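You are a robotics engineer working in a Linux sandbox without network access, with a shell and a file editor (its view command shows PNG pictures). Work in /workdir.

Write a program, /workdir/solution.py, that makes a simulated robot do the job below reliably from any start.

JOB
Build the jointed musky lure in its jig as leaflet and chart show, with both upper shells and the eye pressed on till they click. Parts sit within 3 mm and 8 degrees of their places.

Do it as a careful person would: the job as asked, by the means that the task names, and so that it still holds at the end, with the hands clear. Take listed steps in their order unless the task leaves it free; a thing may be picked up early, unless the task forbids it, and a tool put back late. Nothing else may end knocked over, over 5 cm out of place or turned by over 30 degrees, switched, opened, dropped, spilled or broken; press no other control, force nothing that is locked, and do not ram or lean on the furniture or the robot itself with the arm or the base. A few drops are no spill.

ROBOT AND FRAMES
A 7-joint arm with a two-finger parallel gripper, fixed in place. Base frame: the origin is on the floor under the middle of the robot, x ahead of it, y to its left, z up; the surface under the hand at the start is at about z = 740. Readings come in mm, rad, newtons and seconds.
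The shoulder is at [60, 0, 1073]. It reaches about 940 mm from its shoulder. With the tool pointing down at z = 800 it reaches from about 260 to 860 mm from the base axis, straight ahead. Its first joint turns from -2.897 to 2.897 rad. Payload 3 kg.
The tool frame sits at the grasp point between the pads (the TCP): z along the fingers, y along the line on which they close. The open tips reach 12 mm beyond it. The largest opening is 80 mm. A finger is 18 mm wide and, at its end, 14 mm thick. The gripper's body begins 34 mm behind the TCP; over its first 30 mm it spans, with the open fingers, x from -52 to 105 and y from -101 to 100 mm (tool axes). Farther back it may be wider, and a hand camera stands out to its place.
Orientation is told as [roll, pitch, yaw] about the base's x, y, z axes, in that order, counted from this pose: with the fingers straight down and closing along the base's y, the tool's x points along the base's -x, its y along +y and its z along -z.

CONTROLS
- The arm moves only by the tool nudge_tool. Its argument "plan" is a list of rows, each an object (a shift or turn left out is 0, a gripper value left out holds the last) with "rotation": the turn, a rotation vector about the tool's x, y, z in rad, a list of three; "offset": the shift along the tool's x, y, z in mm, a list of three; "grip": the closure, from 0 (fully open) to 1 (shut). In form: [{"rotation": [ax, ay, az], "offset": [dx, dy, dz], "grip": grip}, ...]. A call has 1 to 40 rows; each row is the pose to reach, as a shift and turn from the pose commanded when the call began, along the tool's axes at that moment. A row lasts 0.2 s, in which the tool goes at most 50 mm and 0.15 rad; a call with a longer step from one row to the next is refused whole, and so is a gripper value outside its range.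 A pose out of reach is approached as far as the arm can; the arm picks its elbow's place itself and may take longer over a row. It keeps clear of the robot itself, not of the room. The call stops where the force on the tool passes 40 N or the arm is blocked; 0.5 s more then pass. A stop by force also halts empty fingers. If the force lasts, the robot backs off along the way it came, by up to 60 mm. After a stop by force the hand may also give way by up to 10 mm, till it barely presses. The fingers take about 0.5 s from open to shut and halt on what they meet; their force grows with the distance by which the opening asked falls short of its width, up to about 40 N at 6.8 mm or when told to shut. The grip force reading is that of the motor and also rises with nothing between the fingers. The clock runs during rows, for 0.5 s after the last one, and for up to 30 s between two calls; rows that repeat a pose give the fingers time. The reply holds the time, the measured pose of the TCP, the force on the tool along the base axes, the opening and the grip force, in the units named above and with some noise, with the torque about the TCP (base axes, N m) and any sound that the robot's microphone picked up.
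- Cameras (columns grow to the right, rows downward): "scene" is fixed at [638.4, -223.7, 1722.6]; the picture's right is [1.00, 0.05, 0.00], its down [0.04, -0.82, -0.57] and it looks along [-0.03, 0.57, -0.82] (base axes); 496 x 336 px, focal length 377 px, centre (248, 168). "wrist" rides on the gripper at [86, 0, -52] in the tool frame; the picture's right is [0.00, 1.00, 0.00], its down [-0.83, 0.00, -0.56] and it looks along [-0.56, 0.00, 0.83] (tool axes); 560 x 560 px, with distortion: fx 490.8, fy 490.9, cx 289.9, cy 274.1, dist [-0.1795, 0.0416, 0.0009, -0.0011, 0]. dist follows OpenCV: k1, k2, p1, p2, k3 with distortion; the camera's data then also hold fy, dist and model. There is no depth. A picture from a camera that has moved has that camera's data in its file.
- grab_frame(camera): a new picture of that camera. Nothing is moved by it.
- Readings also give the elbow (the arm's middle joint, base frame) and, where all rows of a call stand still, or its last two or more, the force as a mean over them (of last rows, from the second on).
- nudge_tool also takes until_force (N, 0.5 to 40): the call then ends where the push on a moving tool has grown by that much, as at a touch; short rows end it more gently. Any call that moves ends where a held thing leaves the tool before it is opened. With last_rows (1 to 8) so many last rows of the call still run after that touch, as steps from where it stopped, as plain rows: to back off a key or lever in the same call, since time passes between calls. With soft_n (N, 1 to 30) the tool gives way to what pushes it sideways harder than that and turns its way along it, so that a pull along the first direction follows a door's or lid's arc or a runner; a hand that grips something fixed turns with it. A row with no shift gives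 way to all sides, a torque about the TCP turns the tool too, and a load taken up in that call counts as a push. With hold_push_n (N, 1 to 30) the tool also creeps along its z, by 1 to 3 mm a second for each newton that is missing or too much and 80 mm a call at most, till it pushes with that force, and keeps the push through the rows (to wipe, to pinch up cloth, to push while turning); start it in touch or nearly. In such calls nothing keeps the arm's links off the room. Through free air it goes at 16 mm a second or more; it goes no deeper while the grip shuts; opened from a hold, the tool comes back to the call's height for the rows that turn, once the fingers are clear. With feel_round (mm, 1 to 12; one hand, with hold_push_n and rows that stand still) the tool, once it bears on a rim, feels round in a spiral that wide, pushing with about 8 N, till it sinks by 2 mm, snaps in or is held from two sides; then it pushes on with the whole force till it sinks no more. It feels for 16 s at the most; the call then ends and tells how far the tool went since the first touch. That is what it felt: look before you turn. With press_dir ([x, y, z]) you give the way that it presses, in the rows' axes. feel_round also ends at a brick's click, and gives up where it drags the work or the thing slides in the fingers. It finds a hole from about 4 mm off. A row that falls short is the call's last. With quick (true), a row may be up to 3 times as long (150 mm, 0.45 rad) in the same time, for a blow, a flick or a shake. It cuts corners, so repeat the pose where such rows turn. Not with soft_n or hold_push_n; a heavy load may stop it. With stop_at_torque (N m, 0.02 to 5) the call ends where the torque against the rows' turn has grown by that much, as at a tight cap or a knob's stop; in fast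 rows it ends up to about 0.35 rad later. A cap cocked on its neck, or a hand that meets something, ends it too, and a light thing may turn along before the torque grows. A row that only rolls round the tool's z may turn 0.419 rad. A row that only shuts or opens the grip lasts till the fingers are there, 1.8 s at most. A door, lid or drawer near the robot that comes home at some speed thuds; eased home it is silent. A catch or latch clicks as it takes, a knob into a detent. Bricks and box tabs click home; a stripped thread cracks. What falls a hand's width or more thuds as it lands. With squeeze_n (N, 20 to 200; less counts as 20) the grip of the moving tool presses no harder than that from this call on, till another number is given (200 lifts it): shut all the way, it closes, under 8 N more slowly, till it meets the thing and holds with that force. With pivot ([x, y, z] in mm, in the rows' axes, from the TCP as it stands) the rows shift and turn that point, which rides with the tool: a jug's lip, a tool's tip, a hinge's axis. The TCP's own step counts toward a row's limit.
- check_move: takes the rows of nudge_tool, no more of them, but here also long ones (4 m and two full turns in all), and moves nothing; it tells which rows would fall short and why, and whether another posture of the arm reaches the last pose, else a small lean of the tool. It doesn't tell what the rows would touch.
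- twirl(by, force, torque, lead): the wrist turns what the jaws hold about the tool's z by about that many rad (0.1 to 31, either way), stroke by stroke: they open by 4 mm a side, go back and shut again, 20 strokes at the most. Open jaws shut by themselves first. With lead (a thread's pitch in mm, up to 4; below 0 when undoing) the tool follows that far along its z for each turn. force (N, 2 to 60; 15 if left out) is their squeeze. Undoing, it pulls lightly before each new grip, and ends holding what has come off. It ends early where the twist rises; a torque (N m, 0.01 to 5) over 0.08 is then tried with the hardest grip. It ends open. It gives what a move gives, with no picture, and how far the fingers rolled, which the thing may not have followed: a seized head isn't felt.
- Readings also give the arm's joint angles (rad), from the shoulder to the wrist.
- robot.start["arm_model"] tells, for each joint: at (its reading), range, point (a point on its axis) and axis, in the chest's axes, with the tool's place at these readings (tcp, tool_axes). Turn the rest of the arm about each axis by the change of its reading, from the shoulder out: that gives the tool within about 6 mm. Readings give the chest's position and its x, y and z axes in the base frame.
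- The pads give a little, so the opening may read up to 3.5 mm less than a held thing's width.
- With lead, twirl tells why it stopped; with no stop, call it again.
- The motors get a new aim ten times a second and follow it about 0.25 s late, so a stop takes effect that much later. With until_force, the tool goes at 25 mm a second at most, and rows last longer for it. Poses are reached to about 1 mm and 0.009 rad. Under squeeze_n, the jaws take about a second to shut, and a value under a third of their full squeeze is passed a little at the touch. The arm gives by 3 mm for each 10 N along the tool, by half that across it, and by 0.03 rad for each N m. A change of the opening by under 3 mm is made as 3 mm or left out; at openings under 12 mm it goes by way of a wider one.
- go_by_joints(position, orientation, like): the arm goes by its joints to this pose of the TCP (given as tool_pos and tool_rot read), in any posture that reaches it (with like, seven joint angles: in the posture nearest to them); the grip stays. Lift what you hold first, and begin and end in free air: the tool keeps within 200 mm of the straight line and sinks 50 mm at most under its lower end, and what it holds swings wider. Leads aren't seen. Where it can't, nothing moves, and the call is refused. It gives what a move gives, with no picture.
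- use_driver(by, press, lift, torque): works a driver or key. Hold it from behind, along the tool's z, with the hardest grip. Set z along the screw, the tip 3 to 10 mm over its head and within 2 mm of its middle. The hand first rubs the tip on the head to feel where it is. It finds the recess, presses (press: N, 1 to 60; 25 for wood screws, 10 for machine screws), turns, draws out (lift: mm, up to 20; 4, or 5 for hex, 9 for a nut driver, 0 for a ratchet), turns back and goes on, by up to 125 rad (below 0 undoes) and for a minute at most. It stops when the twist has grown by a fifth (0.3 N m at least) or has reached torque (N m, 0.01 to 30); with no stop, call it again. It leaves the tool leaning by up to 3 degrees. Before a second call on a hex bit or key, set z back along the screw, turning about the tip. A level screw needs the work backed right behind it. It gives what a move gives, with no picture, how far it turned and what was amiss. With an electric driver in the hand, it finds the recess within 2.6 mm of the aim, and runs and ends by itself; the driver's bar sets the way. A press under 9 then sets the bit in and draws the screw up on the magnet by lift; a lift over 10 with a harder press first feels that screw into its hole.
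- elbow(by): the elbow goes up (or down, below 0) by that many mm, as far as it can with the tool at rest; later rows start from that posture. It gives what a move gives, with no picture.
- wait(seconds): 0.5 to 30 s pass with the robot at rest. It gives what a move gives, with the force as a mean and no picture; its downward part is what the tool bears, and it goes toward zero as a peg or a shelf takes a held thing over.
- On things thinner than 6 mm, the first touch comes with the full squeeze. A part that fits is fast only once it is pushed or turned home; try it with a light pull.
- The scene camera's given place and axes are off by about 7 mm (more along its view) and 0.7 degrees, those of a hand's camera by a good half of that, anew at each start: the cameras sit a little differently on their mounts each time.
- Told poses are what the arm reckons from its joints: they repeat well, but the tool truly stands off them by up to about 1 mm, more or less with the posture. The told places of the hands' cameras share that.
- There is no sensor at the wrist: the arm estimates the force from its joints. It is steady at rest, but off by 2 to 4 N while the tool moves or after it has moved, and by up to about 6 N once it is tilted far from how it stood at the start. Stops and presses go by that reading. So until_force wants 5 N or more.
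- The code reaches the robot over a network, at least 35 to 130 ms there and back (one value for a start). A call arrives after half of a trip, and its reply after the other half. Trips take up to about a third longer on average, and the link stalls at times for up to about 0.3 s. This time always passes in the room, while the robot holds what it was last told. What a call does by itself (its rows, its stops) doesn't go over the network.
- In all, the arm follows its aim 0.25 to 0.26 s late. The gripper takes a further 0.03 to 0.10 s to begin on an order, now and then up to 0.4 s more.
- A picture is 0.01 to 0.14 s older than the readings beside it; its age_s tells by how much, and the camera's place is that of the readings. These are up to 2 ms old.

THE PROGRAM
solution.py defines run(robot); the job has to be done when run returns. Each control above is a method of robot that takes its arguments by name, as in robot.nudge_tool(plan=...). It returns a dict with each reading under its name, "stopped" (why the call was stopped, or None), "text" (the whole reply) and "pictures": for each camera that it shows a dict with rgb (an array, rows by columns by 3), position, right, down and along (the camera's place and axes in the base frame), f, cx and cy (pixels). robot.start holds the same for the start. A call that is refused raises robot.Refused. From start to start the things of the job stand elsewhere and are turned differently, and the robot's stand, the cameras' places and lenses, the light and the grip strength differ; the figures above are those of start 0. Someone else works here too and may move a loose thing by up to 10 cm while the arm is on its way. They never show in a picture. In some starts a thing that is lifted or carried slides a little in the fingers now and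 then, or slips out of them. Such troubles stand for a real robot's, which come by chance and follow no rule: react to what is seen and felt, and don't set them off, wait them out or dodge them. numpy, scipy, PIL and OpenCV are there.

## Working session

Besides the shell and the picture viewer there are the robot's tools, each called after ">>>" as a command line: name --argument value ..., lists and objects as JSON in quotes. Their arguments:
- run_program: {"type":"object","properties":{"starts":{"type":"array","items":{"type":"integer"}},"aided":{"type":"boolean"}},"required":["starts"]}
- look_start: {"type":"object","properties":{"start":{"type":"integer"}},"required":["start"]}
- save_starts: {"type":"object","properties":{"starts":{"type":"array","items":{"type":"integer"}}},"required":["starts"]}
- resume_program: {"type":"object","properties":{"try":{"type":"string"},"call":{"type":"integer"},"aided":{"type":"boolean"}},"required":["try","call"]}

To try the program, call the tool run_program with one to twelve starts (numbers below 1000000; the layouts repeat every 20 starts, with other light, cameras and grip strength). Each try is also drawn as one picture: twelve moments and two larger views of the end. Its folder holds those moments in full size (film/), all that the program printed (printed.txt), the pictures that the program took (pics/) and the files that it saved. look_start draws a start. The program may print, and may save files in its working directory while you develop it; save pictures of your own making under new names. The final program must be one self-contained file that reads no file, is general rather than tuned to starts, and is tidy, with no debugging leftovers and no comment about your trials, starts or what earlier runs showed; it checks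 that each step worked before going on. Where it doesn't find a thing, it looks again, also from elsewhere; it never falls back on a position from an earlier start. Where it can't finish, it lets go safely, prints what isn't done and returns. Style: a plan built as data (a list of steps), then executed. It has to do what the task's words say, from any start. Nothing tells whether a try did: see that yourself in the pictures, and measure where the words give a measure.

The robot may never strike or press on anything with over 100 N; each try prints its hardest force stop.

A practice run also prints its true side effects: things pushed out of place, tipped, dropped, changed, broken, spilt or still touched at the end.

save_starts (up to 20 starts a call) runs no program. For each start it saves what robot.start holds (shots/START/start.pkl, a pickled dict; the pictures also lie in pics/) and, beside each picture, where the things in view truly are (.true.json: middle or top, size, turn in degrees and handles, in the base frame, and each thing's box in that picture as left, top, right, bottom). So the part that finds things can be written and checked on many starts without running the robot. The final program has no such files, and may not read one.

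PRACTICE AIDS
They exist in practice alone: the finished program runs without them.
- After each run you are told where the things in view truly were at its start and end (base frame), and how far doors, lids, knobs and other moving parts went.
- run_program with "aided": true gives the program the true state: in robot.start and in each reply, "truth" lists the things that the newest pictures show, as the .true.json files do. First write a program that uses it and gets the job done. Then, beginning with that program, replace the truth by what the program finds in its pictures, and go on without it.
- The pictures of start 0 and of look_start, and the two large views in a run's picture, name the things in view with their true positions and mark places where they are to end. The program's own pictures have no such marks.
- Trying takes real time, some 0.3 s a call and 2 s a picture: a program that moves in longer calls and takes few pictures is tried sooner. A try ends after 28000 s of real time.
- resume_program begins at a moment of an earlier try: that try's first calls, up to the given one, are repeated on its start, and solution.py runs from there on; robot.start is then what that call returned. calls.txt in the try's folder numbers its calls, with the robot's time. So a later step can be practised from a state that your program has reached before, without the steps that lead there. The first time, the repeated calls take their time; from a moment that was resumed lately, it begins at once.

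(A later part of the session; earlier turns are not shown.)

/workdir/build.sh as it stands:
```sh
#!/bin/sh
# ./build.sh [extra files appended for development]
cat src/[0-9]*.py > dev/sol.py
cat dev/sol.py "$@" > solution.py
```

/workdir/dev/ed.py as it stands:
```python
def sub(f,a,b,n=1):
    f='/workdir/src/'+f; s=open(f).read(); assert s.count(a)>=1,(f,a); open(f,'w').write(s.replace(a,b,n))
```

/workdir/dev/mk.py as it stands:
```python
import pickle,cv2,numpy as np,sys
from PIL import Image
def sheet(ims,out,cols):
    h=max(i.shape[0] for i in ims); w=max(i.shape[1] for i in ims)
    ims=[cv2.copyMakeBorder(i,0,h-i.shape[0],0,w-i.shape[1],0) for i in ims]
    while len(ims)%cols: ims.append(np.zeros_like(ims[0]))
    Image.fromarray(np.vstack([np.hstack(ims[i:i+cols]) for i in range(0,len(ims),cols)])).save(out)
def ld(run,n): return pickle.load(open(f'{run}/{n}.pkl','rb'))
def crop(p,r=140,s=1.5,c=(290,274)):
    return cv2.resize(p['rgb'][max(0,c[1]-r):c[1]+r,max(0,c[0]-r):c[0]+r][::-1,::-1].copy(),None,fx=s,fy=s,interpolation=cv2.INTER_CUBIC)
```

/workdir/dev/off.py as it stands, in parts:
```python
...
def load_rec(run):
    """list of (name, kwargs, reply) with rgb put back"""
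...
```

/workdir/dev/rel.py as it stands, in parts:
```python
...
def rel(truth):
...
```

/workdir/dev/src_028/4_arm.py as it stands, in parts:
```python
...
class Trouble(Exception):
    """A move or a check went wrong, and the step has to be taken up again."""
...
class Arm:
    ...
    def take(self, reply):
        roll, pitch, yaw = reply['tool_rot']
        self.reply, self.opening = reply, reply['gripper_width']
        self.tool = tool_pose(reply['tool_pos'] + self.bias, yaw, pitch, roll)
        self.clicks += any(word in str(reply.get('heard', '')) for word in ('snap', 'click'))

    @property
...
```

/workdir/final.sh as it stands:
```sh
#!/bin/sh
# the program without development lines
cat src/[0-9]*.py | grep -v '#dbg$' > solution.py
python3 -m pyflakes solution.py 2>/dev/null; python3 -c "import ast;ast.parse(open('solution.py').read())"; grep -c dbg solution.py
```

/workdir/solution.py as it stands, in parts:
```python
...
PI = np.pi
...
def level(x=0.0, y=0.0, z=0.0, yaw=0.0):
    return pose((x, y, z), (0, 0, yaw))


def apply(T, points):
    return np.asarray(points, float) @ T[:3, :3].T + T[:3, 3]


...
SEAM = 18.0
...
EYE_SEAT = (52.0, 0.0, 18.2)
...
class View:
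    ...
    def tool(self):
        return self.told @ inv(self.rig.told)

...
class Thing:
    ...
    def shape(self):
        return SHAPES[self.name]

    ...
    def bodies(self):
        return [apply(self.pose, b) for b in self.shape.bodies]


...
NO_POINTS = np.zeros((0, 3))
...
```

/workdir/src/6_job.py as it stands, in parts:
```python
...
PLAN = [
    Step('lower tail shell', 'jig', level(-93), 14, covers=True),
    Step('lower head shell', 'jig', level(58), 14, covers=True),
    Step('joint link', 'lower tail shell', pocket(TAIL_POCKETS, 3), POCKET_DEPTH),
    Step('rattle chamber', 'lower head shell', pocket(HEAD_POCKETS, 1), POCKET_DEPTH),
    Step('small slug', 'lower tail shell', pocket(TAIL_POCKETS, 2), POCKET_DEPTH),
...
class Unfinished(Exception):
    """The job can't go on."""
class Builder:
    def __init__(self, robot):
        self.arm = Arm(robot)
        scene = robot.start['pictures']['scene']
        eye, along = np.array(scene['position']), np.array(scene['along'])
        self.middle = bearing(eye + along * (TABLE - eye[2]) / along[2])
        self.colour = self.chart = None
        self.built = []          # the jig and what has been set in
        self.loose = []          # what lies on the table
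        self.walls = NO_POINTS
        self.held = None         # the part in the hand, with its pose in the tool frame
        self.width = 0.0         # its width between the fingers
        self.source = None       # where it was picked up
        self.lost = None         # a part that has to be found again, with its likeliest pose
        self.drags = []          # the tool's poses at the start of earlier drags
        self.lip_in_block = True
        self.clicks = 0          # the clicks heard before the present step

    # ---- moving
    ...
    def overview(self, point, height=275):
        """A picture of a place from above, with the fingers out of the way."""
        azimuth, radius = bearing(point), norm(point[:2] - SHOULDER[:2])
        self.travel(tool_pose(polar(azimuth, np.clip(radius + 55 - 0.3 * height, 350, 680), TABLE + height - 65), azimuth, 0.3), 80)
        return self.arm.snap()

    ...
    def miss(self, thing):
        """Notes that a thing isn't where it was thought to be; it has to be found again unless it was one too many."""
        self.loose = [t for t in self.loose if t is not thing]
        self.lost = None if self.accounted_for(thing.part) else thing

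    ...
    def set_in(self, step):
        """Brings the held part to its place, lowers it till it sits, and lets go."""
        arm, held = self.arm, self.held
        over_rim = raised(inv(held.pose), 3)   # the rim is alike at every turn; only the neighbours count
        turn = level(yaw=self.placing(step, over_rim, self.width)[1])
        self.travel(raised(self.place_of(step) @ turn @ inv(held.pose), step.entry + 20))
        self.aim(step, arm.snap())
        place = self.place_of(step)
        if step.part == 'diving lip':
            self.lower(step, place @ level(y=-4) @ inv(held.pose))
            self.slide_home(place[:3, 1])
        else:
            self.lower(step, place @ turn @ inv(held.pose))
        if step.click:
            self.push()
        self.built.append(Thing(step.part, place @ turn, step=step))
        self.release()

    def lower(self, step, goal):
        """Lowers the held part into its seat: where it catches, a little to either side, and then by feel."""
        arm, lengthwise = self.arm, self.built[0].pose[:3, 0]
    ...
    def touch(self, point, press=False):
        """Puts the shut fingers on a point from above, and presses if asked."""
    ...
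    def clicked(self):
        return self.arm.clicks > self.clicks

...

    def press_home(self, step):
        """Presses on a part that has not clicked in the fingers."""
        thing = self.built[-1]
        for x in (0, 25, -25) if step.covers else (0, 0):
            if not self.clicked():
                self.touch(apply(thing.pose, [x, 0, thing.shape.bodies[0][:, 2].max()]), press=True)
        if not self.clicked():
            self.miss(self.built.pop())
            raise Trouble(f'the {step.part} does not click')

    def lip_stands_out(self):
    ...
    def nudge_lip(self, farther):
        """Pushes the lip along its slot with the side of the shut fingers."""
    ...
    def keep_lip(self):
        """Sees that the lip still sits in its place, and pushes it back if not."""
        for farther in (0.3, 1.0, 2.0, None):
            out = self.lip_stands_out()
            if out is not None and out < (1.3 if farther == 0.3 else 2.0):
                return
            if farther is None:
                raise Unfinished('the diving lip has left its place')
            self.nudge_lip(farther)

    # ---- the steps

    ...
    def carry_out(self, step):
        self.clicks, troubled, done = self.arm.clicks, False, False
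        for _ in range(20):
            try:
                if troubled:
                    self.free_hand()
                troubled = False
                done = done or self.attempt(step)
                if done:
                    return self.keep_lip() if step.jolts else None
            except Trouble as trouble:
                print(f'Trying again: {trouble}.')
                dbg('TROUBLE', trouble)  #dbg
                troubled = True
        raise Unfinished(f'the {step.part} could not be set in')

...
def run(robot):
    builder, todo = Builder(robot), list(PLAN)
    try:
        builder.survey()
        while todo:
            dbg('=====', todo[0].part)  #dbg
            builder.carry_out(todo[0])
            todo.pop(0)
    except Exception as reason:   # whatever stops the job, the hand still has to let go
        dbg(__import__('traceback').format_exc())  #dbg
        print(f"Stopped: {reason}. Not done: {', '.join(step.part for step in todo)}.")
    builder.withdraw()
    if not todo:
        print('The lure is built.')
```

View /workdir/dev/a.png

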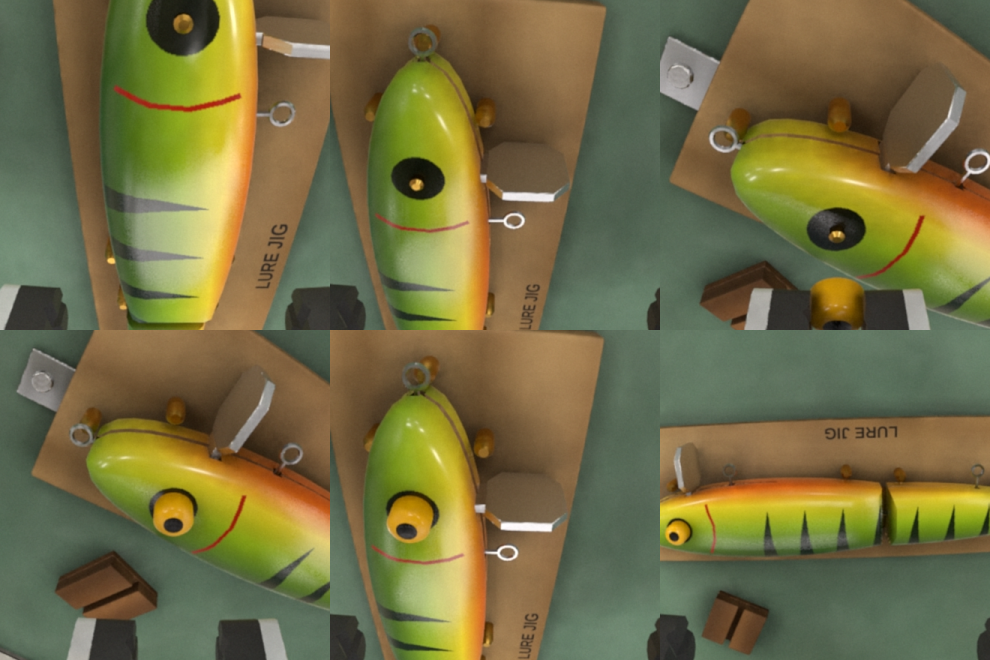

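```bash
cd /workdir/dev; python3 - <<'EOF'
from ed import sub
sub('4_arm.py','''        self.clicks = 0
''','''        self.clicks = 0       # the clicks heard, less those that a pop has undone
        self.pops = 0
''')
sub('4_arm.py','''        self.clicks += any(word in str(reply.get('heard', '')) for word in ('snap', 'click'))
''','''        heard = str(reply.get('heard', ''))
        self.clicks += heard.count('snap') + heard.count('click') - heard.count('pop')
        self.pops += heard.count('pop')
''')
sub('6_job.py','''    def press_home(self, step):
        """Presses on a part that has not clicked in the fingers."""
        thing = self.built[-1]
        for x in (0, 25, -25) if step.covers else (0, 0):
            if not self.clicked():
                self.touch(apply(thing.pose, [x, 0, thing.shape.bodies[0][:, 2].max()]), press=True)
        if not self.clicked():
            self.miss(self.built.pop())
            raise Trouble(f'the {step.part} does not click')
''','''    def press_home(self):
        """Presses on the last part if it has not clicked, and on the earlier ones too if one has popped loose."""
        pressed = [t for t in self.built[::-1] if t.step and t.step.click]
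        for thing in pressed if self.arm.pops else pressed[:1]:
            for x in (0, -25, 25) if thing.step.covers else (0, 0):
                if not self.clicked():
                    self.touch(apply(thing.pose, [x, 0, thing.shape.bodies[0][:, 2].max()]), press=True)
        if self.arm.pops and not self.clicked():
            raise Unfinished('a part has popped loose and does not click again')
''')
sub('6_job.py','''        if step.click:
            self.press_home(step)
        return True
''','''        if step.click:
            self.press_home()
            if not self.clicked():
                self.miss(self.built.pop())
                raise Trouble(f'the {step.part} does not click')
        return True
''')
sub('6_job.py','''            self.nudge_lip(farther)
''','''            self.nudge_lip(farther)
            self.press_home()
''')
EOF
cat > exp9.py <<'EOF'


# ---- development only: resumed after a pop; presses on as the job would
def run(robot):
    b = Builder.__new__(Builder); b.arm = arm = Arm(robot)
    head, tail = level(568, 387.5, 752, -PI / 4), level(462, 494, 752, -PI / 4)
    b.built = [Thing('jig', head @ level(-58)), Thing('tabs', head @ level(-58)), Thing('upper tail shell', tail @ level(z=SEAM), step=PLAN[11]),
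               Thing('upper head shell', head @ level(z=SEAM), step=PLAN[12]), Thing('glass eye', head @ level(z=SEAM) @ level(*EYE_SEAT), step=PLAN[13])]
    b.loose, b.walls, b.held, b.clicks = [], NO_POINTS, None, 0
    arm.pops = 1
    take = arm.take
    def loud(reply):
        take(reply); print(np.round(arm.tool[:3, 3], 1), reply.get('heard'), (reply.get('stopped') or '')[:60])
    arm.take = loud
    try: b.press_home()
    except Unfinished as e: print(e)
    arm.take = take
    b.overview(head[:3, 3], 220)
EOF
cd ..; ./build.sh dev/exp9.py; sed -i '/#dbg$/d' solution.py; python3 -c "import solution"
```

```text
(no output)
```

>>> resume_program --try "029_start95" --call 246

```text
start 95: the program ran to its end; ended at 410 s after 12 calls; force stops 0; side effects: none; picture: runs/030_start95/film.png
truly, at the start (base frame, mm): lower head shell middle [354.0, 372.0, 749.0], turned -23.0 degrees; lower tail shell middle [249.0, 699.0, 749.0], turned 30.0 degrees; wire hanger middle [618.0, 481.0, 748.0], turned -83.0 degrees; joint link middle [489.0, 649.0, 748.0], turned 47.0 degrees; large ballast slug middle [512.0, 233.0, 748.0], turned 75.0 degrees; small ballast slug middle [710.0, 352.0, 748.0], turned -139.0 degrees; rattle chamber middle [487.0, 313.0, 748.0], turned 126.0 degrees; diving lip middle [679.0, 442.0, 763.0], turned -72.0 degrees; upper head shell middle [592.0, 118.0, 751.0], turned -135.0 degrees; upper tail shell middle [776.0, 183.0, 749.0], turned 35.0 degrees; glass eye middle [713.0, 248.0, 745.0], turned -175.0 degrees
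truly, at the end (base frame, mm): lower head shell middle [568.0, 388.0, 761.0], turned -45.0 degrees; lower tail shell middle [462.0, 494.0, 761.0], turned -45.0 degrees; wire hanger middle [563.0, 360.0, 769.0], turned -133.0 degrees; wire hanger middle [627.0, 330.0, 769.0], turned -45.0 degrees; diving lip middle [578.0, 332.0, 770.0], turned -44.0 degrees; upper head shell middle [568.0, 388.0, 781.0], turned -45.0 degrees; upper tail shell middle [462.0, 494.0, 779.0], turned -44.0 degrees; glass eye middle [605.0, 351.0, 793.0], turned -176.0 degrees; slotted block middle [674.0, 440.0, 747.0], turned -72.0 degrees; lure chart middle [939.0, 459.0, 873.0], turned -56.0 degrees; leaflet middle [619.0, 825.0, 873.0], turned -34.0 degrees
[605.6 350.9 836.2] None 
[605.7 350.7 812.1] None stopped in row 10: the force on the tool changed by as much 
[605.8 350.8 811.6] None stopped in row 9: the force on the tool changed by as much a
[606.7 351.9 810.8] snap 
[605.8 351.3 811. ] None 
[602.7 349.3 827.2] pop 
[605.  350.8 836.6] None 
[605.5 350.9 811.3] None 
[606.  351.4 811. ] snap stopped in row 9: the force on the tool changed by as much a
[603.  350.4 834.8] None
```

```bash
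cd /workdir/dev; python3 - <<'EOF'
from ed import sub
sub('6_job.py','''            self.nudge_lip(farther)
            self.press_home()
''','''            self.nudge_lip(farther)
''')
sub('6_job.py','''        for thing in pressed if self.arm.pops else pressed[:1]:
''','''        for thing in 2 * pressed if self.arm.pops else pressed[:1]:
''')
sub('6_job.py','''                if done:
                    return self.keep_lip() if step.jolts else None
''','''                if done and step.jolts:
                    self.press_home()
                    self.keep_lip()
                if done and (self.clicked() or not step.click):
                    return
''')
sub('6_job.py','''        print('The lure is built.')''','''        print('The lure is built.' if builder.clicked() else 'Not done: a part has popped loose.')''')
EOF
cd ..; grep -n "def snap" -A8 src/4_arm.py; grep -n "def follow" -A28 src/4_arm.py; sed -n '/    def press_home/,/    def lip_stands_out/p' src/6_job.py; sed -n '/    def carry_out/,/    def free_hand/p' src/6_job.py
```

```text
84:    def snap(self):
85-        view = View(self.robot.grab_frame(camera='wrist')['pictures']['wrist'], self.rig, self.opening)
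86-        dbg('    snap', (view.tool - self.tool)[:3, 3].round(1))  #dbg
87-        self.pairs.append((pose(-self.bias) @ self.tool, view.told))
88-        self.tool = view.tool
89-        return view
90-
91-    def learn_mount(self):
92-        """Sorts the gap between the tool's readings and the camera's into mount and bias."""
100:    def follow(self, poses, opening=None, **options):
101-        """Runs through the poses, one a row; False if something stopped the tool."""
102-        for start in range(0, len(poses), 40):
103-            plan = [{'offset': T[:3, 3].tolist(), 'rotation': Rotation.from_matrix(T[:3, :3]).as_rotvec().tolist()}
104-                    for T in inv(self.tool) @ np.array(poses[start:start + 40])]
105-            if opening is not None:
106-                plan[0]['grip'] = float(np.clip(1 - opening / 80, 0, 1))
107-            self.take(self.robot.nudge_tool(plan=plan, **options))
108-            dbg_move(self, poses[min(start + 39, len(poses) - 1)])  #dbg
109-            if 'left the tool' in str(self.reply['stopped']):
110-                raise Trouble('the part has slipped from the fingers')
111-            if self.reply['stopped']:
112-                return False
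113-        return True
114-
115-    def line(self, *goals, step=15.0, **options):
116-        """Straight moves from goal to goal, at `step` mm a row."""
117-        poses = []
118-        for A, B in zip((self.tool,) + goals, goals):
119-            count = int(np.ceil(max(norm((B - A)[:3, 3]) / step, angle_between(A, B) / 0.08, 1)))
120-            poses += [between(A, B, (i + 1) / count) for i in range(count)]
121-        return self.follow(poses, **options)
122-
123-    def route(self, way, step, opening=None):
124-        """Goes through a list of coordinates at an even pace, starting and ending gently."""
125-        way = np.array(way)
126-        change = np.diff(way, axis=0)
127-        length = norm(np.c_[change[:, 0] * np.maximum(way[1:, 1], way[:-1, 1]), change[:, 1:3]], axis=1)
128-        turn = norm(np.c_[change[:, 3:5], change[:, 0] + change[:, 5]], axis=1)
    def press_home(self):
        """Presses on the last part if it has not clicked, and on the earlier ones too if one has popped loose."""
        pressed = [t for t in self.built[::-1] if t.step and t.step.click]
        for thing in 2 * pressed if self.arm.pops else pressed[:1]:
            for x in (0, -25, 25) if thing.step.covers else (0, 0):
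                if not self.clicked():
                    self.touch(apply(thing.pose, [x, 0, thing.shape.bodies[0][:, 2].max()]), press=True)
        if self.arm.pops and not self.clicked():
            raise Unfinished('a part has popped loose and does not click again')

    def lip_stands_out(self):
    def carry_out(self, step):
        self.clicks, troubled, done = self.arm.clicks, False, False
        for _ in range(20):
            try:
                if troubled:
                    self.free_hand()
                troubled = False
                done = done or self.attempt(step)
                if done and step.jolts:
                    self.press_home()
                    self.keep_lip()
                if done and (self.clicked() or not step.click):
                    return
            except Trouble as trouble:
                print(f'Trying again: {trouble}.')
                dbg('TROUBLE', trouble)  #dbg
                troubled = True
        raise Unfinished(f'the {step.part} could not be set in')

    def free_hand(self):
```

```bash
cd /workdir; ./build.sh dev/dbg.py; python3 -c "import solution"; cat dev/rel.py | head -30; cd dev; python3 - <<'EOF'
from off import *
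import glob,collections
c=collections.Counter()
for d in sorted(glob.glob('/workdir/runs/015_*'))[:2]+['/workdir/runs/029_start93']:
    for n,k,L in load_rec(d):
        if L.get('heard'): c[(n,str(L['heard']))]+=1
print(c)
EOF
```

```text
"""truth of built parts relative to their seats, from the newest truth of each in an aided run: python3 dev/rel.py RUN [call]"""
import sys; sys.path.insert(0,'/workdir/dev')
from off import *
def rel(truth):
    T={}
    for t in truth: T.setdefault(tpose(t)[0],[]).append(t)
    out=[]
    for st in PLAN[2:]:
        h='lower head shell' if 'head' in st.holder else st.holder
        if st.holder not in T or st.part not in T: continue
        H=tpose(T[st.holder][0])[1]; P=H@st.seat
        c=apply(P,[12.3 if st.part=='wire hanger' else 0,0,0])
        t=min(T[st.part],key=lambda t:norm(c[:2]-t['centre'][:2]))
        d=(np.array(t['centre'][:2])-c[:2])@P[:2,:2]
        if norm(d)>15: continue
        dy=0 if st.part in ROUND_PARTS else (t['yaw']-np.degrees(yaw_of(P))+90)%180-90
        out.append(f"{st.part.split()[-1][:4]}({d[0]:.0f},{d[1]:.0f},z{t['centre'][2]:.0f}"+(f",y{dy:.0f}" if abs(dy)>=1 else '')+(f",T{t['tilt']}" if t['tilt'] else '')+')')
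    return ' '.join(out)
if __name__=='__main__':
    rec=load_rec('/workdir/runs/'+sys.argv[1])
    idx=[int(a) for a in sys.argv[2:]] or [max(i for i,r in enumerate(rec) if r[2].get('truth'))]
    for i in idx: print(i,rel(rec[i][2]['truth']))
Counter({('nudge_tool', 'snap'): 3})
```

>>> run_program --starts '[95,100,101,102,103,104,105,106]' --aided true

```text
start 95: the program ran to its end; ended at 375 s after 240 calls; force stops 0; side effects: none; picture: runs/031_start95/film.png
truly, at the start (base frame, mm): lower head shell middle [354.0, 372.0, 749.0], turned -23.0 degrees; lower tail shell middle [249.0, 699.0, 749.0], turned 30.0 degrees; wire hanger middle [618.0, 481.0, 748.0], turned -83.0 degrees; joint link middle [489.0, 649.0, 748.0], turned 47.0 degrees; large ballast slug middle [512.0, 233.0, 748.0], turned 75.0 degrees; small ballast slug middle [710.0, 352.0, 748.0], turned -139.0 degrees; rattle chamber middle [487.0, 313.0, 748.0], turned 126.0 degrees; diving lip middle [679.0, 442.0, 763.0], turned -72.0 degrees; upper head shell middle [592.0, 118.0, 751.0], turned -135.0 degrees; upper tail shell middle [776.0, 183.0, 749.0], turned 35.0 degrees; glass eye middle [713.0, 248.0, 745.0], turned -175.0 degrees
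truly, at the end (base frame, mm): lower head shell middle [568.0, 388.0, 761.0], turned -45.0 degrees; lower tail shell middle [461.0, 493.0, 761.0], turned -45.0 degrees; wire hanger middle [562.0, 360.0, 769.0], turned -136.0 degrees; wire hanger middle [442.0, 488.0, 769.0], turned -132.0 degrees; wire hanger middle [426.0, 526.0, 769.0], turned 136.0 degrees; wire hanger middle [626.0, 330.0, 769.0], turned -45.0 degrees; joint link middle [502.0, 453.0, 769.0], turned -44.0 degrees; diving lip middle [577.0, 331.0, 770.0], turned -43.0 degrees; upper head shell middle [568.0, 388.0, 781.0], turned -45.0 degrees; upper tail shell middle [461.0, 493.0, 779.0], turned -45.0 degrees; glass eye middle [605.0, 351.0, 793.0], turned -146.0 degrees; slotted block middle [674.0, 440.0, 747.0], turned -72.0 degrees; leaflet middle [619.0, 825.0, 873.0], turned -34.0 degrees; lure chart middle [939.0, 459.0, 873.0], turned -56.0 degrees
The lure is built.

start 100: the program ran to its end; ended at 429 s after 270 calls; force stops 0; side effects: none; picture: runs/031_start100/film.png
truly, at the start (base frame, mm): lower head shell middle [226.0, 548.0, 749.0], turned 112.0 degrees; lower tail shell middle [282.0, 738.0, 749.0], turned -143.0 degrees; wire hanger middle [426.0, 308.0, 748.0], turned -179.0 degrees; wire hanger middle [462.0, 592.0, 748.0], turned 138.0 degrees; wire hanger middle [440.0, 723.0, 748.0], turned -25.0 degrees; wire hanger middle [321.0, 469.0, 748.0], turned -102.0 degrees; joint link middle [399.0, 369.0, 748.0], turned 31.0 degrees; large ballast slug middle [804.0, 342.0, 748.0], turned -142.0 degrees; small ballast slug middle [565.0, 251.0, 748.0], turned 121.0 degrees; rattle chamber middle [571.0, 518.0, 748.0], turned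 -151.0 degrees; diving lip middle [731.0, 365.0, 763.0], turned -62.0 degrees; upper head shell middle [897.0, 124.0, 751.0], turned -146.0 degrees; upper tail shell middle [744.0, 210.0, 749.0], turned 29.0 degrees; glass eye middle [693.0, 294.0, 745.0], turned 48.0 degrees
truly, at the end (base frame, mm): lower head shell middle [568.0, 388.0, 761.0], turned -45.0 degrees; lower tail shell middle [462.0, 494.0, 761.0], turned -45.0 degrees; wire hanger middle [442.0, 489.0, 769.0], turned -134.0 degrees; wire hanger middle [563.0, 360.0, 769.0], turned -133.0 degrees; wire hanger middle [626.0, 330.0, 769.0], turned -46.0 degrees; wire hanger middle [427.0, 527.0, 769.0], turned 136.0 degrees; joint link middle [502.0, 453.0, 769.0], turned -45.0 degrees; diving lip middle [578.0, 332.0, 770.0], turned -44.0 degrees; upper head shell middle [568.0, 388.0, 781.0], turned -44.0 degrees; upper tail shell middle [462.0, 494.0, 779.0], turned -45.0 degrees; glass eye middle [605.0, 351.0, 793.0], turned -11.0 degrees; slotted block middle [727.0, 363.0, 747.0], turned -62.0 degrees; lure chart middle [913.0, 440.0, 873.0], turned -43.0 degrees; leaflet middle [612.0, 807.0, 873.0], turned -43.0 degrees
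The lure is built.

start 101: the program ran to its end; ended at 495 s after 307 calls; force stops 1, the hardest at 42 N; side effects: none; picture: runs/031_start101/film.png
truly, at the start (base frame, mm): lower head shell middle [229.0, 395.0, 749.0], turned 66.0 degrees; lower tail shell middle [374.0, 712.0, 749.0], turned 137.0 degrees; wire hanger middle [296.0, 603.0, 748.0], turned -66.0 degrees; wire hanger middle [312.0, 791.0, 748.0], turned 10.0 degrees; wire hanger middle [121.0, 716.0, 748.0], turned -102.0 degrees; wire hanger middle [509.0, 586.0, 748.0], turned -65.0 degrees; joint link middle [549.0, 608.0, 748.0], turned -39.0 degrees; large ballast slug middle [666.0, 227.0, 748.0], turned 22.0 degrees; small ballast slug middle [729.0, 295.0, 748.0], turned 23.0 degrees; rattle chamber middle [392.0, 384.0, 748.0], turned 5.0 degrees; diving lip middle [610.0, 526.0, 763.0], turned -77.0 degrees; upper head shell middle [407.0, 205.0, 751.0], turned 157.0 degrees; upper tail shell middle [797.0, 336.0, 749.0], turned 101.0 degrees; glass eye middle [576.0, 242.0, 745.0], turned -61.0 degrees; slotted block middle [605.0, 525.0, 747.0], turned -77.0 degrees
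truly, at the end (base frame, mm): lower head shell middle [533.0, 423.0, 761.0], turned -45.0 degrees; lower tail shell middle [425.0, 529.0, 761.0], turned -45.0 degrees; wire hanger middle [406.0, 524.0, 769.0], turned -133.0 degrees; wire hanger middle [592.0, 365.0, 769.0], turned -43.0 degrees; wire hanger middle [390.0, 563.0, 769.0], turned 136.0 degrees; wire hanger middle [528.0, 395.0, 769.0], turned -134.0 degrees; joint link middle [465.0, 489.0, 769.0], turned -46.0 degrees; diving lip middle [542.0, 367.0, 770.0], turned -43.0 degrees; upper head shell middle [533.0, 423.0, 781.0], turned -44.0 degrees; upper tail shell middle [425.0, 530.0, 779.0], turned -45.0 degrees; glass eye middle [570.0, 386.0, 793.0], turned -61.0 degrees; slotted block middle [605.0, 525.0, 747.0], turned -77.0 degrees; leaflet middle [534.0, 855.0, 873.0], turned -45.0 degrees; lure chart middle [880.0, 542.0, 873.0], turned -40.0 degrees
Trying again: the wire hanger is not where it was.
The lure is built.

start 102: the program ran to its end; ended at 459 s after 290 calls; force stops 0; side effects: none; picture: runs/031_start102/film.png
truly, at the start (base frame, mm): lower head shell middle [218.0, 577.0, 749.0], turned 30.0 degrees; lower tail shell middle [364.0, 820.0, 749.0], turned 119.0 degrees; wire hanger middle [441.0, 395.0, 748.0], turned 9.0 degrees; wire hanger middle [314.0, 394.0, 748.0], turned -173.0 degrees; joint link middle [733.0, 451.0, 748.0], turned -30.0 degrees; large ballast slug middle [640.0, 272.0, 748.0], turned 42.0 degrees; small ballast slug middle [469.0, 326.0, 748.0], turned 15.0 degrees; rattle chamber middle [615.0, 530.0, 748.0], turned -50.0 degrees; diving lip middle [691.0, 512.0, 763.0], turned -61.0 degrees; upper head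 shell middle [727.0, 195.0, 751.0], turned -124.0 degrees; upper tail shell middle [518.0, 236.0, 749.0], turned 68.0 degrees; glass eye middle [737.0, 88.0, 745.0], turned 68.0 degrees
truly, at the end (base frame, mm): lower head shell middle [533.0, 422.0, 761.0], turned -45.0 degrees; lower tail shell middle [426.0, 529.0, 761.0], turned -45.0 degrees; wire hanger middle [528.0, 395.0, 769.0], turned -132.0 degrees; wire hanger middle [406.0, 525.0, 769.0], turned -134.0 degrees; wire hanger middle [391.0, 562.0, 769.0], turned 136.0 degrees; wire hanger middle [592.0, 365.0, 769.0], turned -45.0 degrees; joint link middle [467.0, 489.0, 769.0], turned -45.0 degrees; diving lip middle [543.0, 366.0, 770.0], turned -44.0 degrees; upper head shell middle [533.0, 422.0, 781.0], turned -45.0 degrees; upper tail shell middle [426.0, 529.0, 779.0], turned -44.0 degrees; glass eye middle [570.0, 386.0, 793.0], turned 98.0 degrees; slotted block middle [686.0, 510.0, 747.0], turned -61.0 degrees; lure chart middle [886.0, 536.0, 873.0], turned -48.0 degrees
Trying again: the part has slipped from the fingers.
Trying again: the wire hanger is not where it was.
Trying again: the part has slipped from the fingers.
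The lure is built.

start 103: the program ran to its end; ended at 554 s after 352 calls; force stops 0; side effects: none; picture: runs/031_start103/film.png
truly, at the start (base frame, mm): lower head shell middle [307.0, 426.0, 749.0], turned -15.0 degrees; lower tail shell middle [230.0, 650.0, 749.0], turned -150.0 degrees; wire hanger middle [334.0, 623.0, 748.0], turned -42.0 degrees; wire hanger middle [585.0, 506.0, 748.0], turned 41.0 degrees; wire hanger middle [362.0, 822.0, 748.0], turned 75.0 degrees; wire hanger middle [341.0, 735.0, 748.0], turned -70.0 degrees; joint link middle [299.0, 794.0, 748.0], turned -116.0 degrees; large ballast slug middle [425.0, 288.0, 748.0], turned -20.0 degrees; small ballast slug middle [607.0, 137.0, 748.0], turned 3.0 degrees; rattle chamber middle [629.0, 460.0, 748.0], turned -27.0 degrees; diving lip middle [719.0, 433.0, 763.0], turned -17.0 degrees; upper head shell middle [829.0, 259.0, 751.0], turned -56.0 degrees; upper tail shell middle [725.0, 176.0, 749.0], turned -56.0 degrees; glass eye middle [504.0, 306.0, 745.0], turned 158.0 degrees
truly, at the end (base frame, mm): lower head shell middle [568.0, 387.0, 761.0], turned -45.0 degrees; lower tail shell middle [461.0, 494.0, 761.0], turned -45.0 degrees; wire hanger middle [427.0, 527.0, 769.0], turned 135.0 degrees; wire hanger middle [441.0, 490.0, 769.0], turned -135.0 degrees; wire hanger middle [627.0, 329.0, 769.0], turned -45.0 degrees; wire hanger middle [563.0, 359.0, 769.0], turned -133.0 degrees; joint link middle [502.0, 454.0, 769.0], turned 135.0 degrees; diving lip middle [577.0, 330.0, 770.0], turned -44.0 degrees; upper head shell middle [568.0, 387.0, 781.0], turned -45.0 degrees; upper tail shell middle [461.0, 494.0, 779.0], turned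 -45.0 degrees; glass eye middle [605.0, 350.0, 793.0], turned -156.0 degrees; slotted block middle [718.0, 428.0, 747.0], turned -17.0 degrees; lure chart middle [912.0, 492.0, 873.0], turned -51.0 degrees; leaflet middle [576.0, 832.0, 873.0], turned -46.0 degrees
Trying again: the part has slipped from the fingers.
Trying again: the part has slipped from the fingers.
The lure is built.

start 104: the program ran to its end; ended at 409 s after 250 calls; force stops 0; side effects: none; picture: runs/031_start104/film.png
truly, at the start (base frame, mm): lower head shell middle [229.0, 414.0, 749.0], turned -29.0 degrees; lower tail shell middle [396.0, 672.0, 749.0], turned 18.0 degrees; wire hanger middle [285.0, 789.0, 748.0], turned 140.0 degrees; wire hanger middle [376.0, 391.0, 748.0], turned 119.0 degrees; wire hanger middle [478.0, 612.0, 748.0], turned -112.0 degrees; wire hanger middle [220.0, 822.0, 748.0], turned 76.0 degrees; joint link middle [294.0, 697.0, 748.0], turned 156.0 degrees; large ballast slug middle [579.0, 577.0, 748.0], turned -93.0 degrees; small ballast slug middle [703.0, 306.0, 748.0], turned -56.0 degrees; diving lip middle [719.0, 456.0, 763.0], turned -33.0 degrees; upper head shell middle [690.0, 206.0, 751.0], turned 126.0 degrees; upper tail shell middle [662.0, 98.0, 749.0], turned 122.0 degrees
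truly, at the end (base frame, mm): lower head shell middle [569.0, 387.0, 761.0], turned -45.0 degrees; lower tail shell middle [462.0, 494.0, 761.0], turned -45.0 degrees; wire hanger middle [564.0, 359.0, 769.0], turned -135.0 degrees; wire hanger middle [442.0, 488.0, 769.0], turned -133.0 degrees; wire hanger middle [427.0, 527.0, 769.0], turned 136.0 degrees; wire hanger middle [627.0, 328.0, 769.0], turned -47.0 degrees; joint link middle [503.0, 454.0, 769.0], turned 135.0 degrees; diving lip middle [578.0, 331.0, 770.0], turned -45.0 degrees; upper head shell middle [569.0, 387.0, 781.0], turned -45.0 degrees; upper tail shell middle [462.0, 494.0, 779.0], turned -45.0 degrees; glass eye middle [605.0, 350.0, 793.0], turned 41.0 degrees; slotted block middle [716.0, 452.0, 747.0], turned -33.0 degrees; leaflet middle [574.0, 812.0, 873.0], turned -41.0 degrees; lure chart middle [905.0, 498.0, 873.0], turned -45.0 degrees
Trying again: the small slug is not where it was.
The lure is built.

start 105: the program ran to its end; ended at 403 s after 254 calls; force stops 0; side effects: none; picture: runs/031_start105/film.png
truly, at the start (base frame, mm): lower head shell middle [313.0, 383.0, 749.0], turned -105.0 degrees; lower tail shell middle [237.0, 660.0, 749.0], turned -69.0 degrees; wire hanger middle [92.0, 787.0, 748.0], turned -57.0 degrees; wire hanger middle [124.0, 681.0, 748.0], turned -135.0 degrees; wire hanger middle [370.0, 704.0, 748.0], turned -104.0 degrees; wire hanger middle [126.0, 810.0, 748.0], turned -56.0 degrees; joint link middle [156.0, 554.0, 748.0], turned -70.0 degrees; large ballast slug middle [518.0, 159.0, 748.0], turned -105.0 degrees; small ballast slug middle [479.0, 264.0, 748.0], turned -132.0 degrees; rattle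 chamber middle [456.0, 356.0, 748.0], turned -133.0 degrees; diving lip middle [624.0, 467.0, 763.0], turned -43.0 degrees; upper head shell middle [836.0, 272.0, 751.0], turned -31.0 degrees; upper tail shell middle [507.0, 601.0, 749.0], turned 111.0 degrees; glass eye middle [587.0, 565.0, 745.0], turned -131.0 degrees; slotted block middle [621.0, 464.0, 747.0], turned -43.0 degrees
truly, at the end (base frame, mm): lower head shell middle [497.0, 458.0, 761.0], turned -45.0 degrees; lower tail shell middle [390.0, 565.0, 761.0], turned -45.0 degrees; wire hanger middle [371.0, 560.0, 769.0], turned -132.0 degrees; wire hanger middle [356.0, 598.0, 769.0], turned 136.0 degrees; wire hanger middle [493.0, 431.0, 769.0], turned -132.0 degrees; wire hanger middle [556.0, 400.0, 769.0], turned -44.0 degrees; joint link middle [431.0, 524.0, 769.0], turned 134.0 degrees; diving lip middle [507.0, 402.0, 770.0], turned -44.0 degrees; upper head shell middle [497.0, 458.0, 781.0], turned -45.0 degrees; upper tail shell middle [390.0, 565.0, 779.0], turned -44.0 degrees; glass eye middle [534.0, 422.0, 793.0], turned -115.0 degrees; slotted block middle [621.0, 464.0, 747.0], turned -43.0 degrees; leaflet middle [471.0, 894.0, 873.0], turned -39.0 degrees; lure chart middle [857.0, 581.0, 873.0], turned -35.0 degrees
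The lure is built.

start 106: the program ran to its end; ended at 461 s after 285 calls; force stops 0; side effects: none; picture: runs/031_start106/film.png
truly, at the start (base frame, mm): lower head shell middle [218.0, 437.0, 749.0], turned 104.0 degrees; lower tail shell middle [226.0, 645.0, 749.0], turned 108.0 degrees; wire hanger middle [304.0, 681.0, 748.0], turned 12.0 degrees; wire hanger middle [296.0, 503.0, 748.0], turned 138.0 degrees; wire hanger middle [406.0, 660.0, 748.0], turned -27.0 degrees; wire hanger middle [336.0, 786.0, 748.0], turned -72.0 degrees; joint link middle [526.0, 619.0, 748.0], turned -118.0 degrees; large ballast slug middle [745.0, 281.0, 748.0], turned 101.0 degrees; small ballast slug middle [489.0, 580.0, 748.0], turned -149.0 degrees; rattle chamber middle [730.0, 323.0, 748.0], turned 45.0 degrees; diving lip middle [659.0, 466.0, 763.0], turned -75.0 degrees; upper head shell middle [565.0, 111.0, 751.0], turned 174.0 degrees; upper tail shell middle [773.0, 80.0, 749.0], turned 31.0 degrees; glass eye middle [838.0, 174.0, 745.0], turned -87.0 degrees
truly, at the end (base frame, mm): lower head shell middle [533.0, 423.0, 761.0], turned -45.0 degrees; lower tail shell middle [425.0, 529.0, 761.0], turned -44.0 degrees; wire hanger middle [527.0, 396.0, 769.0], turned -137.0 degrees; wire hanger middle [404.0, 525.0, 769.0], turned -135.0 degrees; wire hanger middle [390.0, 563.0, 769.0], turned 136.0 degrees; wire hanger middle [590.0, 365.0, 769.0], turned -47.0 degrees; joint link middle [466.0, 489.0, 769.0], turned -45.0 degrees; diving lip middle [543.0, 368.0, 770.0], turned -44.0 degrees; upper head shell middle [533.0, 423.0, 781.0], turned -45.0 degrees; upper tail shell middle [425.0, 529.0, 779.0], turned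 -45.0 degrees; glass eye middle [570.0, 386.0, 793.0], turned -27.0 degrees; slotted block middle [654.0, 465.0, 747.0], turned -74.0 degrees; leaflet middle [537.0, 831.0, 873.0], turned -49.0 degrees; lure chart middle [894.0, 512.0, 873.0], turned -33.0 degrees
Trying again: the wire hanger has slid in the fingers.
The lure is built.
```

```bash
cd /workdir; cat > dev/verify.py <<'EOF'
"""worst true offsets at the end of aided runs, and sounds heard"""
import sys,re; sys.path.insert(0,'/workdir/dev')
from rel import *
for name in sys.argv[1:]:
    name=name.split('/')[-1]; rec=load_rec('/workdir/runs/'+name)
    s=rel(rec[max(i for i,r in enumerate(rec) if r[2].get('truth'))][2]['truth'])
    items=re.findall(r'(\w+)\(([^)]*)\)',s)
    off=max(np.hypot(*map(float,v.split(',')[:2])) for _,v in items)
    turn=max([abs(float(x[1:])) for _,v in items for x in v.split(',') if x[0] in 'yT']+[0])
    zs=sorted({x for _,v in items for x in v.split(',') if x[0]=='z'})
    print(name,len(items),'off',round(off,1),'turn',turn,' '.join(zs),[L['heard'] for n,k,L in rec if L.get('heard')])
EOF
python3 dev/verify.py runs/031_* runs/029_*; python3 dev/t63.py | head -8; cmp <(cat src/[0-9]*.py dev/dbg.py) solution.py && echo dbg-build-current
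```

```text
031_start100 10 off 1.0 turn 2.0 z769 z770 z779 z781 z793 ['snap', 'snap', 'snap']
031_start101 11 off 2.0 turn 2.0 z769 z770 z779 z781 z793 ['snap', 'snap', 'snap']
031_start102 11 off 1.0 turn 3.0 z769 z770 z779 z781 z793 ['snap', 'snap', 'snap']
031_start103 11 off 1.4 turn 2.0 z769 z770 z779 z781 z793 ['snap', 'snap', 'snap']
031_start104 9 off 1.4 turn 2.0 z769 z770 z779 z781 z793 ['snap', 'snap', 'snap']
031_start105 11 off 1.4 turn 3.0 z769 z770 z779 z781 z793 ['snap', 'snap', 'snap']
031_start106 10 off 1.4 turn 2.0 z769 z770 z779 z781 z793 ['snap', 'snap', 'snap']
031_start95 11 off 1.0 turn 3.0 z769 z770 z779 z781 z793 ['snap', 'snap', 'pop', 'snap', 'snap']
029_start87 11 off 1.4 turn 1.0 z769 z770 z779 z781 z793 ['snap', 'snap', 'snap']
029_start89 11 off 1.4 turn 1.0 z769 z770 z779 z781 z793 ['snap', 'snap', 'snap']
029_start93 11 off 2.2 turn 3.0 z769 z770 z779 z781 z793 ['snap', 'snap', 'snap']
029_start94 10 off 1.0 turn 1.0 z769 z770 z779 z781 z793 ['snap', 'snap', 'snap']
029_start95 11 off 1.4 turn 2.0 z769 z770 z779 z782 z795 ['snap', 'snap', 'snap, pop']
029_start96 10 off 1.4 turn 1.0 z769 z770 z779 z781 z793 ['snap', 'snap', 'snap']
029_start98 11 off 1.4 turn 4.0 z769 z770 z779 z781 z793 ['snap', 'snap', 'snap']
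029_start99 10 off 2.2 turn 2.0 z769 z770 z779 z781 z793 ['snap', 'snap', 'snap']
191
look -0.51 1.32 3
shut -0.37 1.44 5
hand -0.38 1.57 7
moved 0.27 1.49 5.24
cerr -0.59 1.41 4
true turn 0.45 1.57 [3.46 3.78 3.8  3.83 3.89 4.01 4.07 7.23]
wire err 1.32
dbg-build-current
```

```bash
cd /workdir; awk '/===== upper head/{p=1} p' runs/031_start95/log.txt | sed 's/  */ /g; s/the commanded pose.*//; s/the force on the tool//' | grep -B3 -A3 "heard" | cut -c1-165; for n in 'lower head shell' 'upper head shell'; do echo $n; python3 dev/hist.py 031_start95 "$n" 200 240 | cut -c1-110 | tail -6; done; sed -n '/    def open/,/    def change_posture/p' src/4_arm.py | head -30
```

```text
[210 328s] snap [-0.2 -0.1 -0. ]
[210 328s] in hand 0.57 0.57 [ 0.02 -0.07 0. ] -0.2 | true [-0.4 -0.1] dz 0.3 dyaw -0 tilt 0
[211 329s] mv [561.2 393.8 796.7] err [0.1 0.1 0.3] F [0.2, -0.3, -1.6] w 53.0 q 0.38 -1.43
[212 332s] mv [561.7 394. 784.9] err [0.6 0.3 8.5] F [-0.3, 0.6, -0.2] w 53.0 q 0.37 -1.42 heard: snap stopped in row 11:  changed by as much as was asked; 
[212 332s] proud 0.52 [0.19 0.62]
[213 334s] mv [561.7 394. 784.9] err [0. 0. 0.] F [0.4, 1.1, -1.1] w 60.8 q 0.37 -1.42 heard: pop
[214 335s] mv [561.6 392.7 839.4] err [ 0.1 -1.1 -0.5] F [-0.3, 0.1, 1.0] w 60.8 q 0.42 -1.45
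[215 335s] snap [ 0.1 -0. 0.4]
[215 335s] check upper head shell 0.45 [-0.44 0.01] -0.03 | true [-0.5 0. ] dz -1.0 dyaw -0 tilt 0
[216 336s] mv [566.8 387.9 824.7] err [-0.7 0.9 -0.3] F [1.0, 1.3, -0.5] w 0.0 q 0.41 -1.45
[217 339s] mv [568.6 387. 800.7] err [1.1 0. 4.7] F [0.4, -0.6, 0.7] w 0.0 q 0.39 -1.44 stopped in row 10:  changed by as much as was asked; 
[218 342s] mv [568.6 387.2 799.7] err [ 0. 0.2 11.6] F [0.1, -0.7, 2.7] w 0.0 q 0.39 -1.44 heard: snap stopped in row 9:  changed by as much as was asked; 
[219 343s] mv [567.3 385.3 823.8] err [-0.2 -1.7 -1.2] F [0.2, -0.3, 0.8] w 0.0 q 0.41 -1.46
[220 345s] mv [577.3 329.4 847. ] err [0.3 0.1 0. ] F [0.7, 0.8, 0.1] w 80.0 q 0.44 -1.57
[221 345s] snap [ 0.1 -0.2 0.1]
--
[231 359s] mv [604.6 349.4 810.7] err [ 0.3 -0.4 -0.1] F [0.7, 0.8, -0.6] w 13.7 q 0.21 -0.6
[232 362s] mv [604.3 350.6 804. ] err [-0. 0.8 9.2] F [0.7, -2.5, 2.0] w 13.7 q 0.21 -0.58 stopped in row 9:  changed by as much as was asked; 
[232 362s] proud 1.19 [-0.61 0.57]
[233 364s] mv [604.6 350.5 802.6] err [ 0.3 -0.1 11.2] F [0.0, -2.6, 2.8] w 13.7 q 0.21 -0.58 heard: snap stopped in row 9:  changed by as much as was asked; 
[234 365s] mv [604. 349.3 801.5] err [-0.6 -1.2 -1.1] F [1.5, 0.2, 0.8] w 21.8 q 0.21 -0.59
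[235 367s] mv [604.1 349.6 856.8] err [-0.4 0. 0.3] F [-0.4, 0.3, 0.2] w 21.8 q 0.24 -0.61
[236 367s] snap [-0. 0.1 0.1]
lower head shell
200 nudge_tool [([569.0, 387.0, 761.0], -45.0, 0)]
212 nudge_tool [([568.0, 387.0, 761.0], -45.0, 0)]
218 nudge_tool [([569.0, 387.0, 761.0], -45.0, 0)]
232 nudge_tool [([568.0, 388.0, 761.0], -45.0, 0)]
233 nudge_tool [([568.0, 388.0, 761.0], -45.0, 1)]
234 nudge_tool [([568.0, 388.0, 761.0], -45.0, 0)]
upper head shell
213 nudge_tool [([568.0, 387.0, 782.0], -45.0, 0)]
217 nudge_tool [([569.0, 387.0, 782.0], -45.0, 0)]
218 nudge_tool [([569.0, 387.0, 781.0], -45.0, 0)]
232 nudge_tool [([568.0, 388.0, 781.0], -45.0, 0)]
233 nudge_tool [([568.0, 388.0, 781.0], -45.0, 1)]
234 nudge_tool [([568.0, 388.0, 781.0], -45.0, 0)]
    def open(self, opening):
        self.follow([self.tool], opening)
```

```bash
cd /workdir; ./final.sh; cp solution.py dev/final_032.py; wc -l solution.py; awk 'length>132{print FILENAME":"FNR": "length}' solution.py; diff dev/final_026.py solution.py | grep '^>' | cut -c1-140 | head -90
```

```text
0
2005 solution.py
solution.py:678: 135
solution.py:1027: 140
solution.py:1201: 133
> def wire_shown(view, T, mask):
>     """The share of a hanger's wire and ring that a picture's mask leaves open."""
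>     return lookup(mask, view.project(apply(T, np.vstack(HANGER_WIRE.lines))), cv2.INTER_NEAREST).mean()
> 
> 
>     scores = []
>         scores.append(np.concatenate([best_of(view, HANGER_WIRE, fan, mask) * wire_shown(view, fan[0], mask) ** 0.5
>                                       for fan in fans]))
> def follow_wire(views, thing, hidden=()):
>     """The thing as it is, or fitted anew if it is a hanger whose wire plainly points elsewhere."""
>     if thing.name == 'wire hanger':
>         T, plain = wire_direction(views, thing.pose)
>         if plain > SURE and angle_between(T, thing.pose) > 0.1:
>             return best_fit(views, [(thing.name, T)], 2, 0.05, hidden)
>     return thing
> 
> 
>         self.clicks = 0       # the clicks heard, less those that a pop has undone
>         self.pops = 0
>         heard = str(reply.get('heard', ''))
>         self.clicks += heard.count('snap') + heard.count('click') - heard.count('pop')
>         self.pops += heard.count('pop')
> def play(part, T, view, shift, turn):
>     """The shift and turn that a part can have between the fingers, as far as the picture can show them."""
>     if part == 'diving lip':
>         return (0, shift), 0
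>     hidden_ring = part == 'wire hanger' and wire_shown(view, T, view.cover()) < 0.65
>     return shift, 0 if part in ROUND_PARTS or hidden_ring else turn
>     def accounted_for(self, part):
>         return sum(t.quality > SURE for t in self.candidates(part)) == self.wanted(part)
> 
>         """Notes that a thing isn't where it was thought to be; it has to be found again unless it was one too many."""
>         self.lost = None if self.accounted_for(thing.part) else thing
>         if all(self.accounted_for(s.part) for s in PLAN):   # then any doubtful find is only a shadow
>             self.loose = [t for t in self.loose if t.quality > SURE or t.name == 'block']
>         return follow_wire(views, best_fit(views, [(thing.name, thing.pose)], 6, turn, hidden), hidden)
>             view, T = arm.snap(), level(*guess[:2, 3], thing.pose[2, 3], yaw_of(guess))
>             seen = best_fit([view], [(thing.part, T)], *play(thing.part, T, view, 3 + 25 * askew, 0.06 + 1.2 * askew))
>             seen = max(seen, follow_wire([view], seen), key=lambda t: t.quality)
>             T, quality = track([view], held.shape, guess, *play(step.part, guess, view, 7 if step.covers else 3, 0.08))
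>             quality *= plain > CLEAR and (angle_between(pointing, place) + angle_between(T, place)) / 2 < 0.09
>     def press_home(self):
>         """Presses on the last part if it has not clicked, and on the earlier ones too if one has popped loose."""
>         pressed = [t for t in self.built[::-1] if t.step and t.step.click]
>         for thing in 2 * pressed if self.arm.pops else pressed[:1]:
>             for x in (0, -25, 25) if thing.step.covers else (0, 0):
>                 if not self.clicked():
>                     self.touch(apply(thing.pose, [x, 0, thing.shape.bodies[0][:, 2].max()]), press=True)
>         if self.arm.pops and not self.clicked():
>             raise Unfinished('a part has popped loose and does not click again')
>             self.press_home()
>             if not self.clicked():
>                 self.miss(self.built.pop())
>                 raise Trouble(f'the {step.part} does not click')
>                 if done and step.jolts:
>                     self.press_home()
>                     self.keep_lip()
>                 if done and (self.clicked() or not step.click):
>                     return
>         print('The lure is built.' if builder.clicked() else 'Not done: a part has popped loose.')
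```

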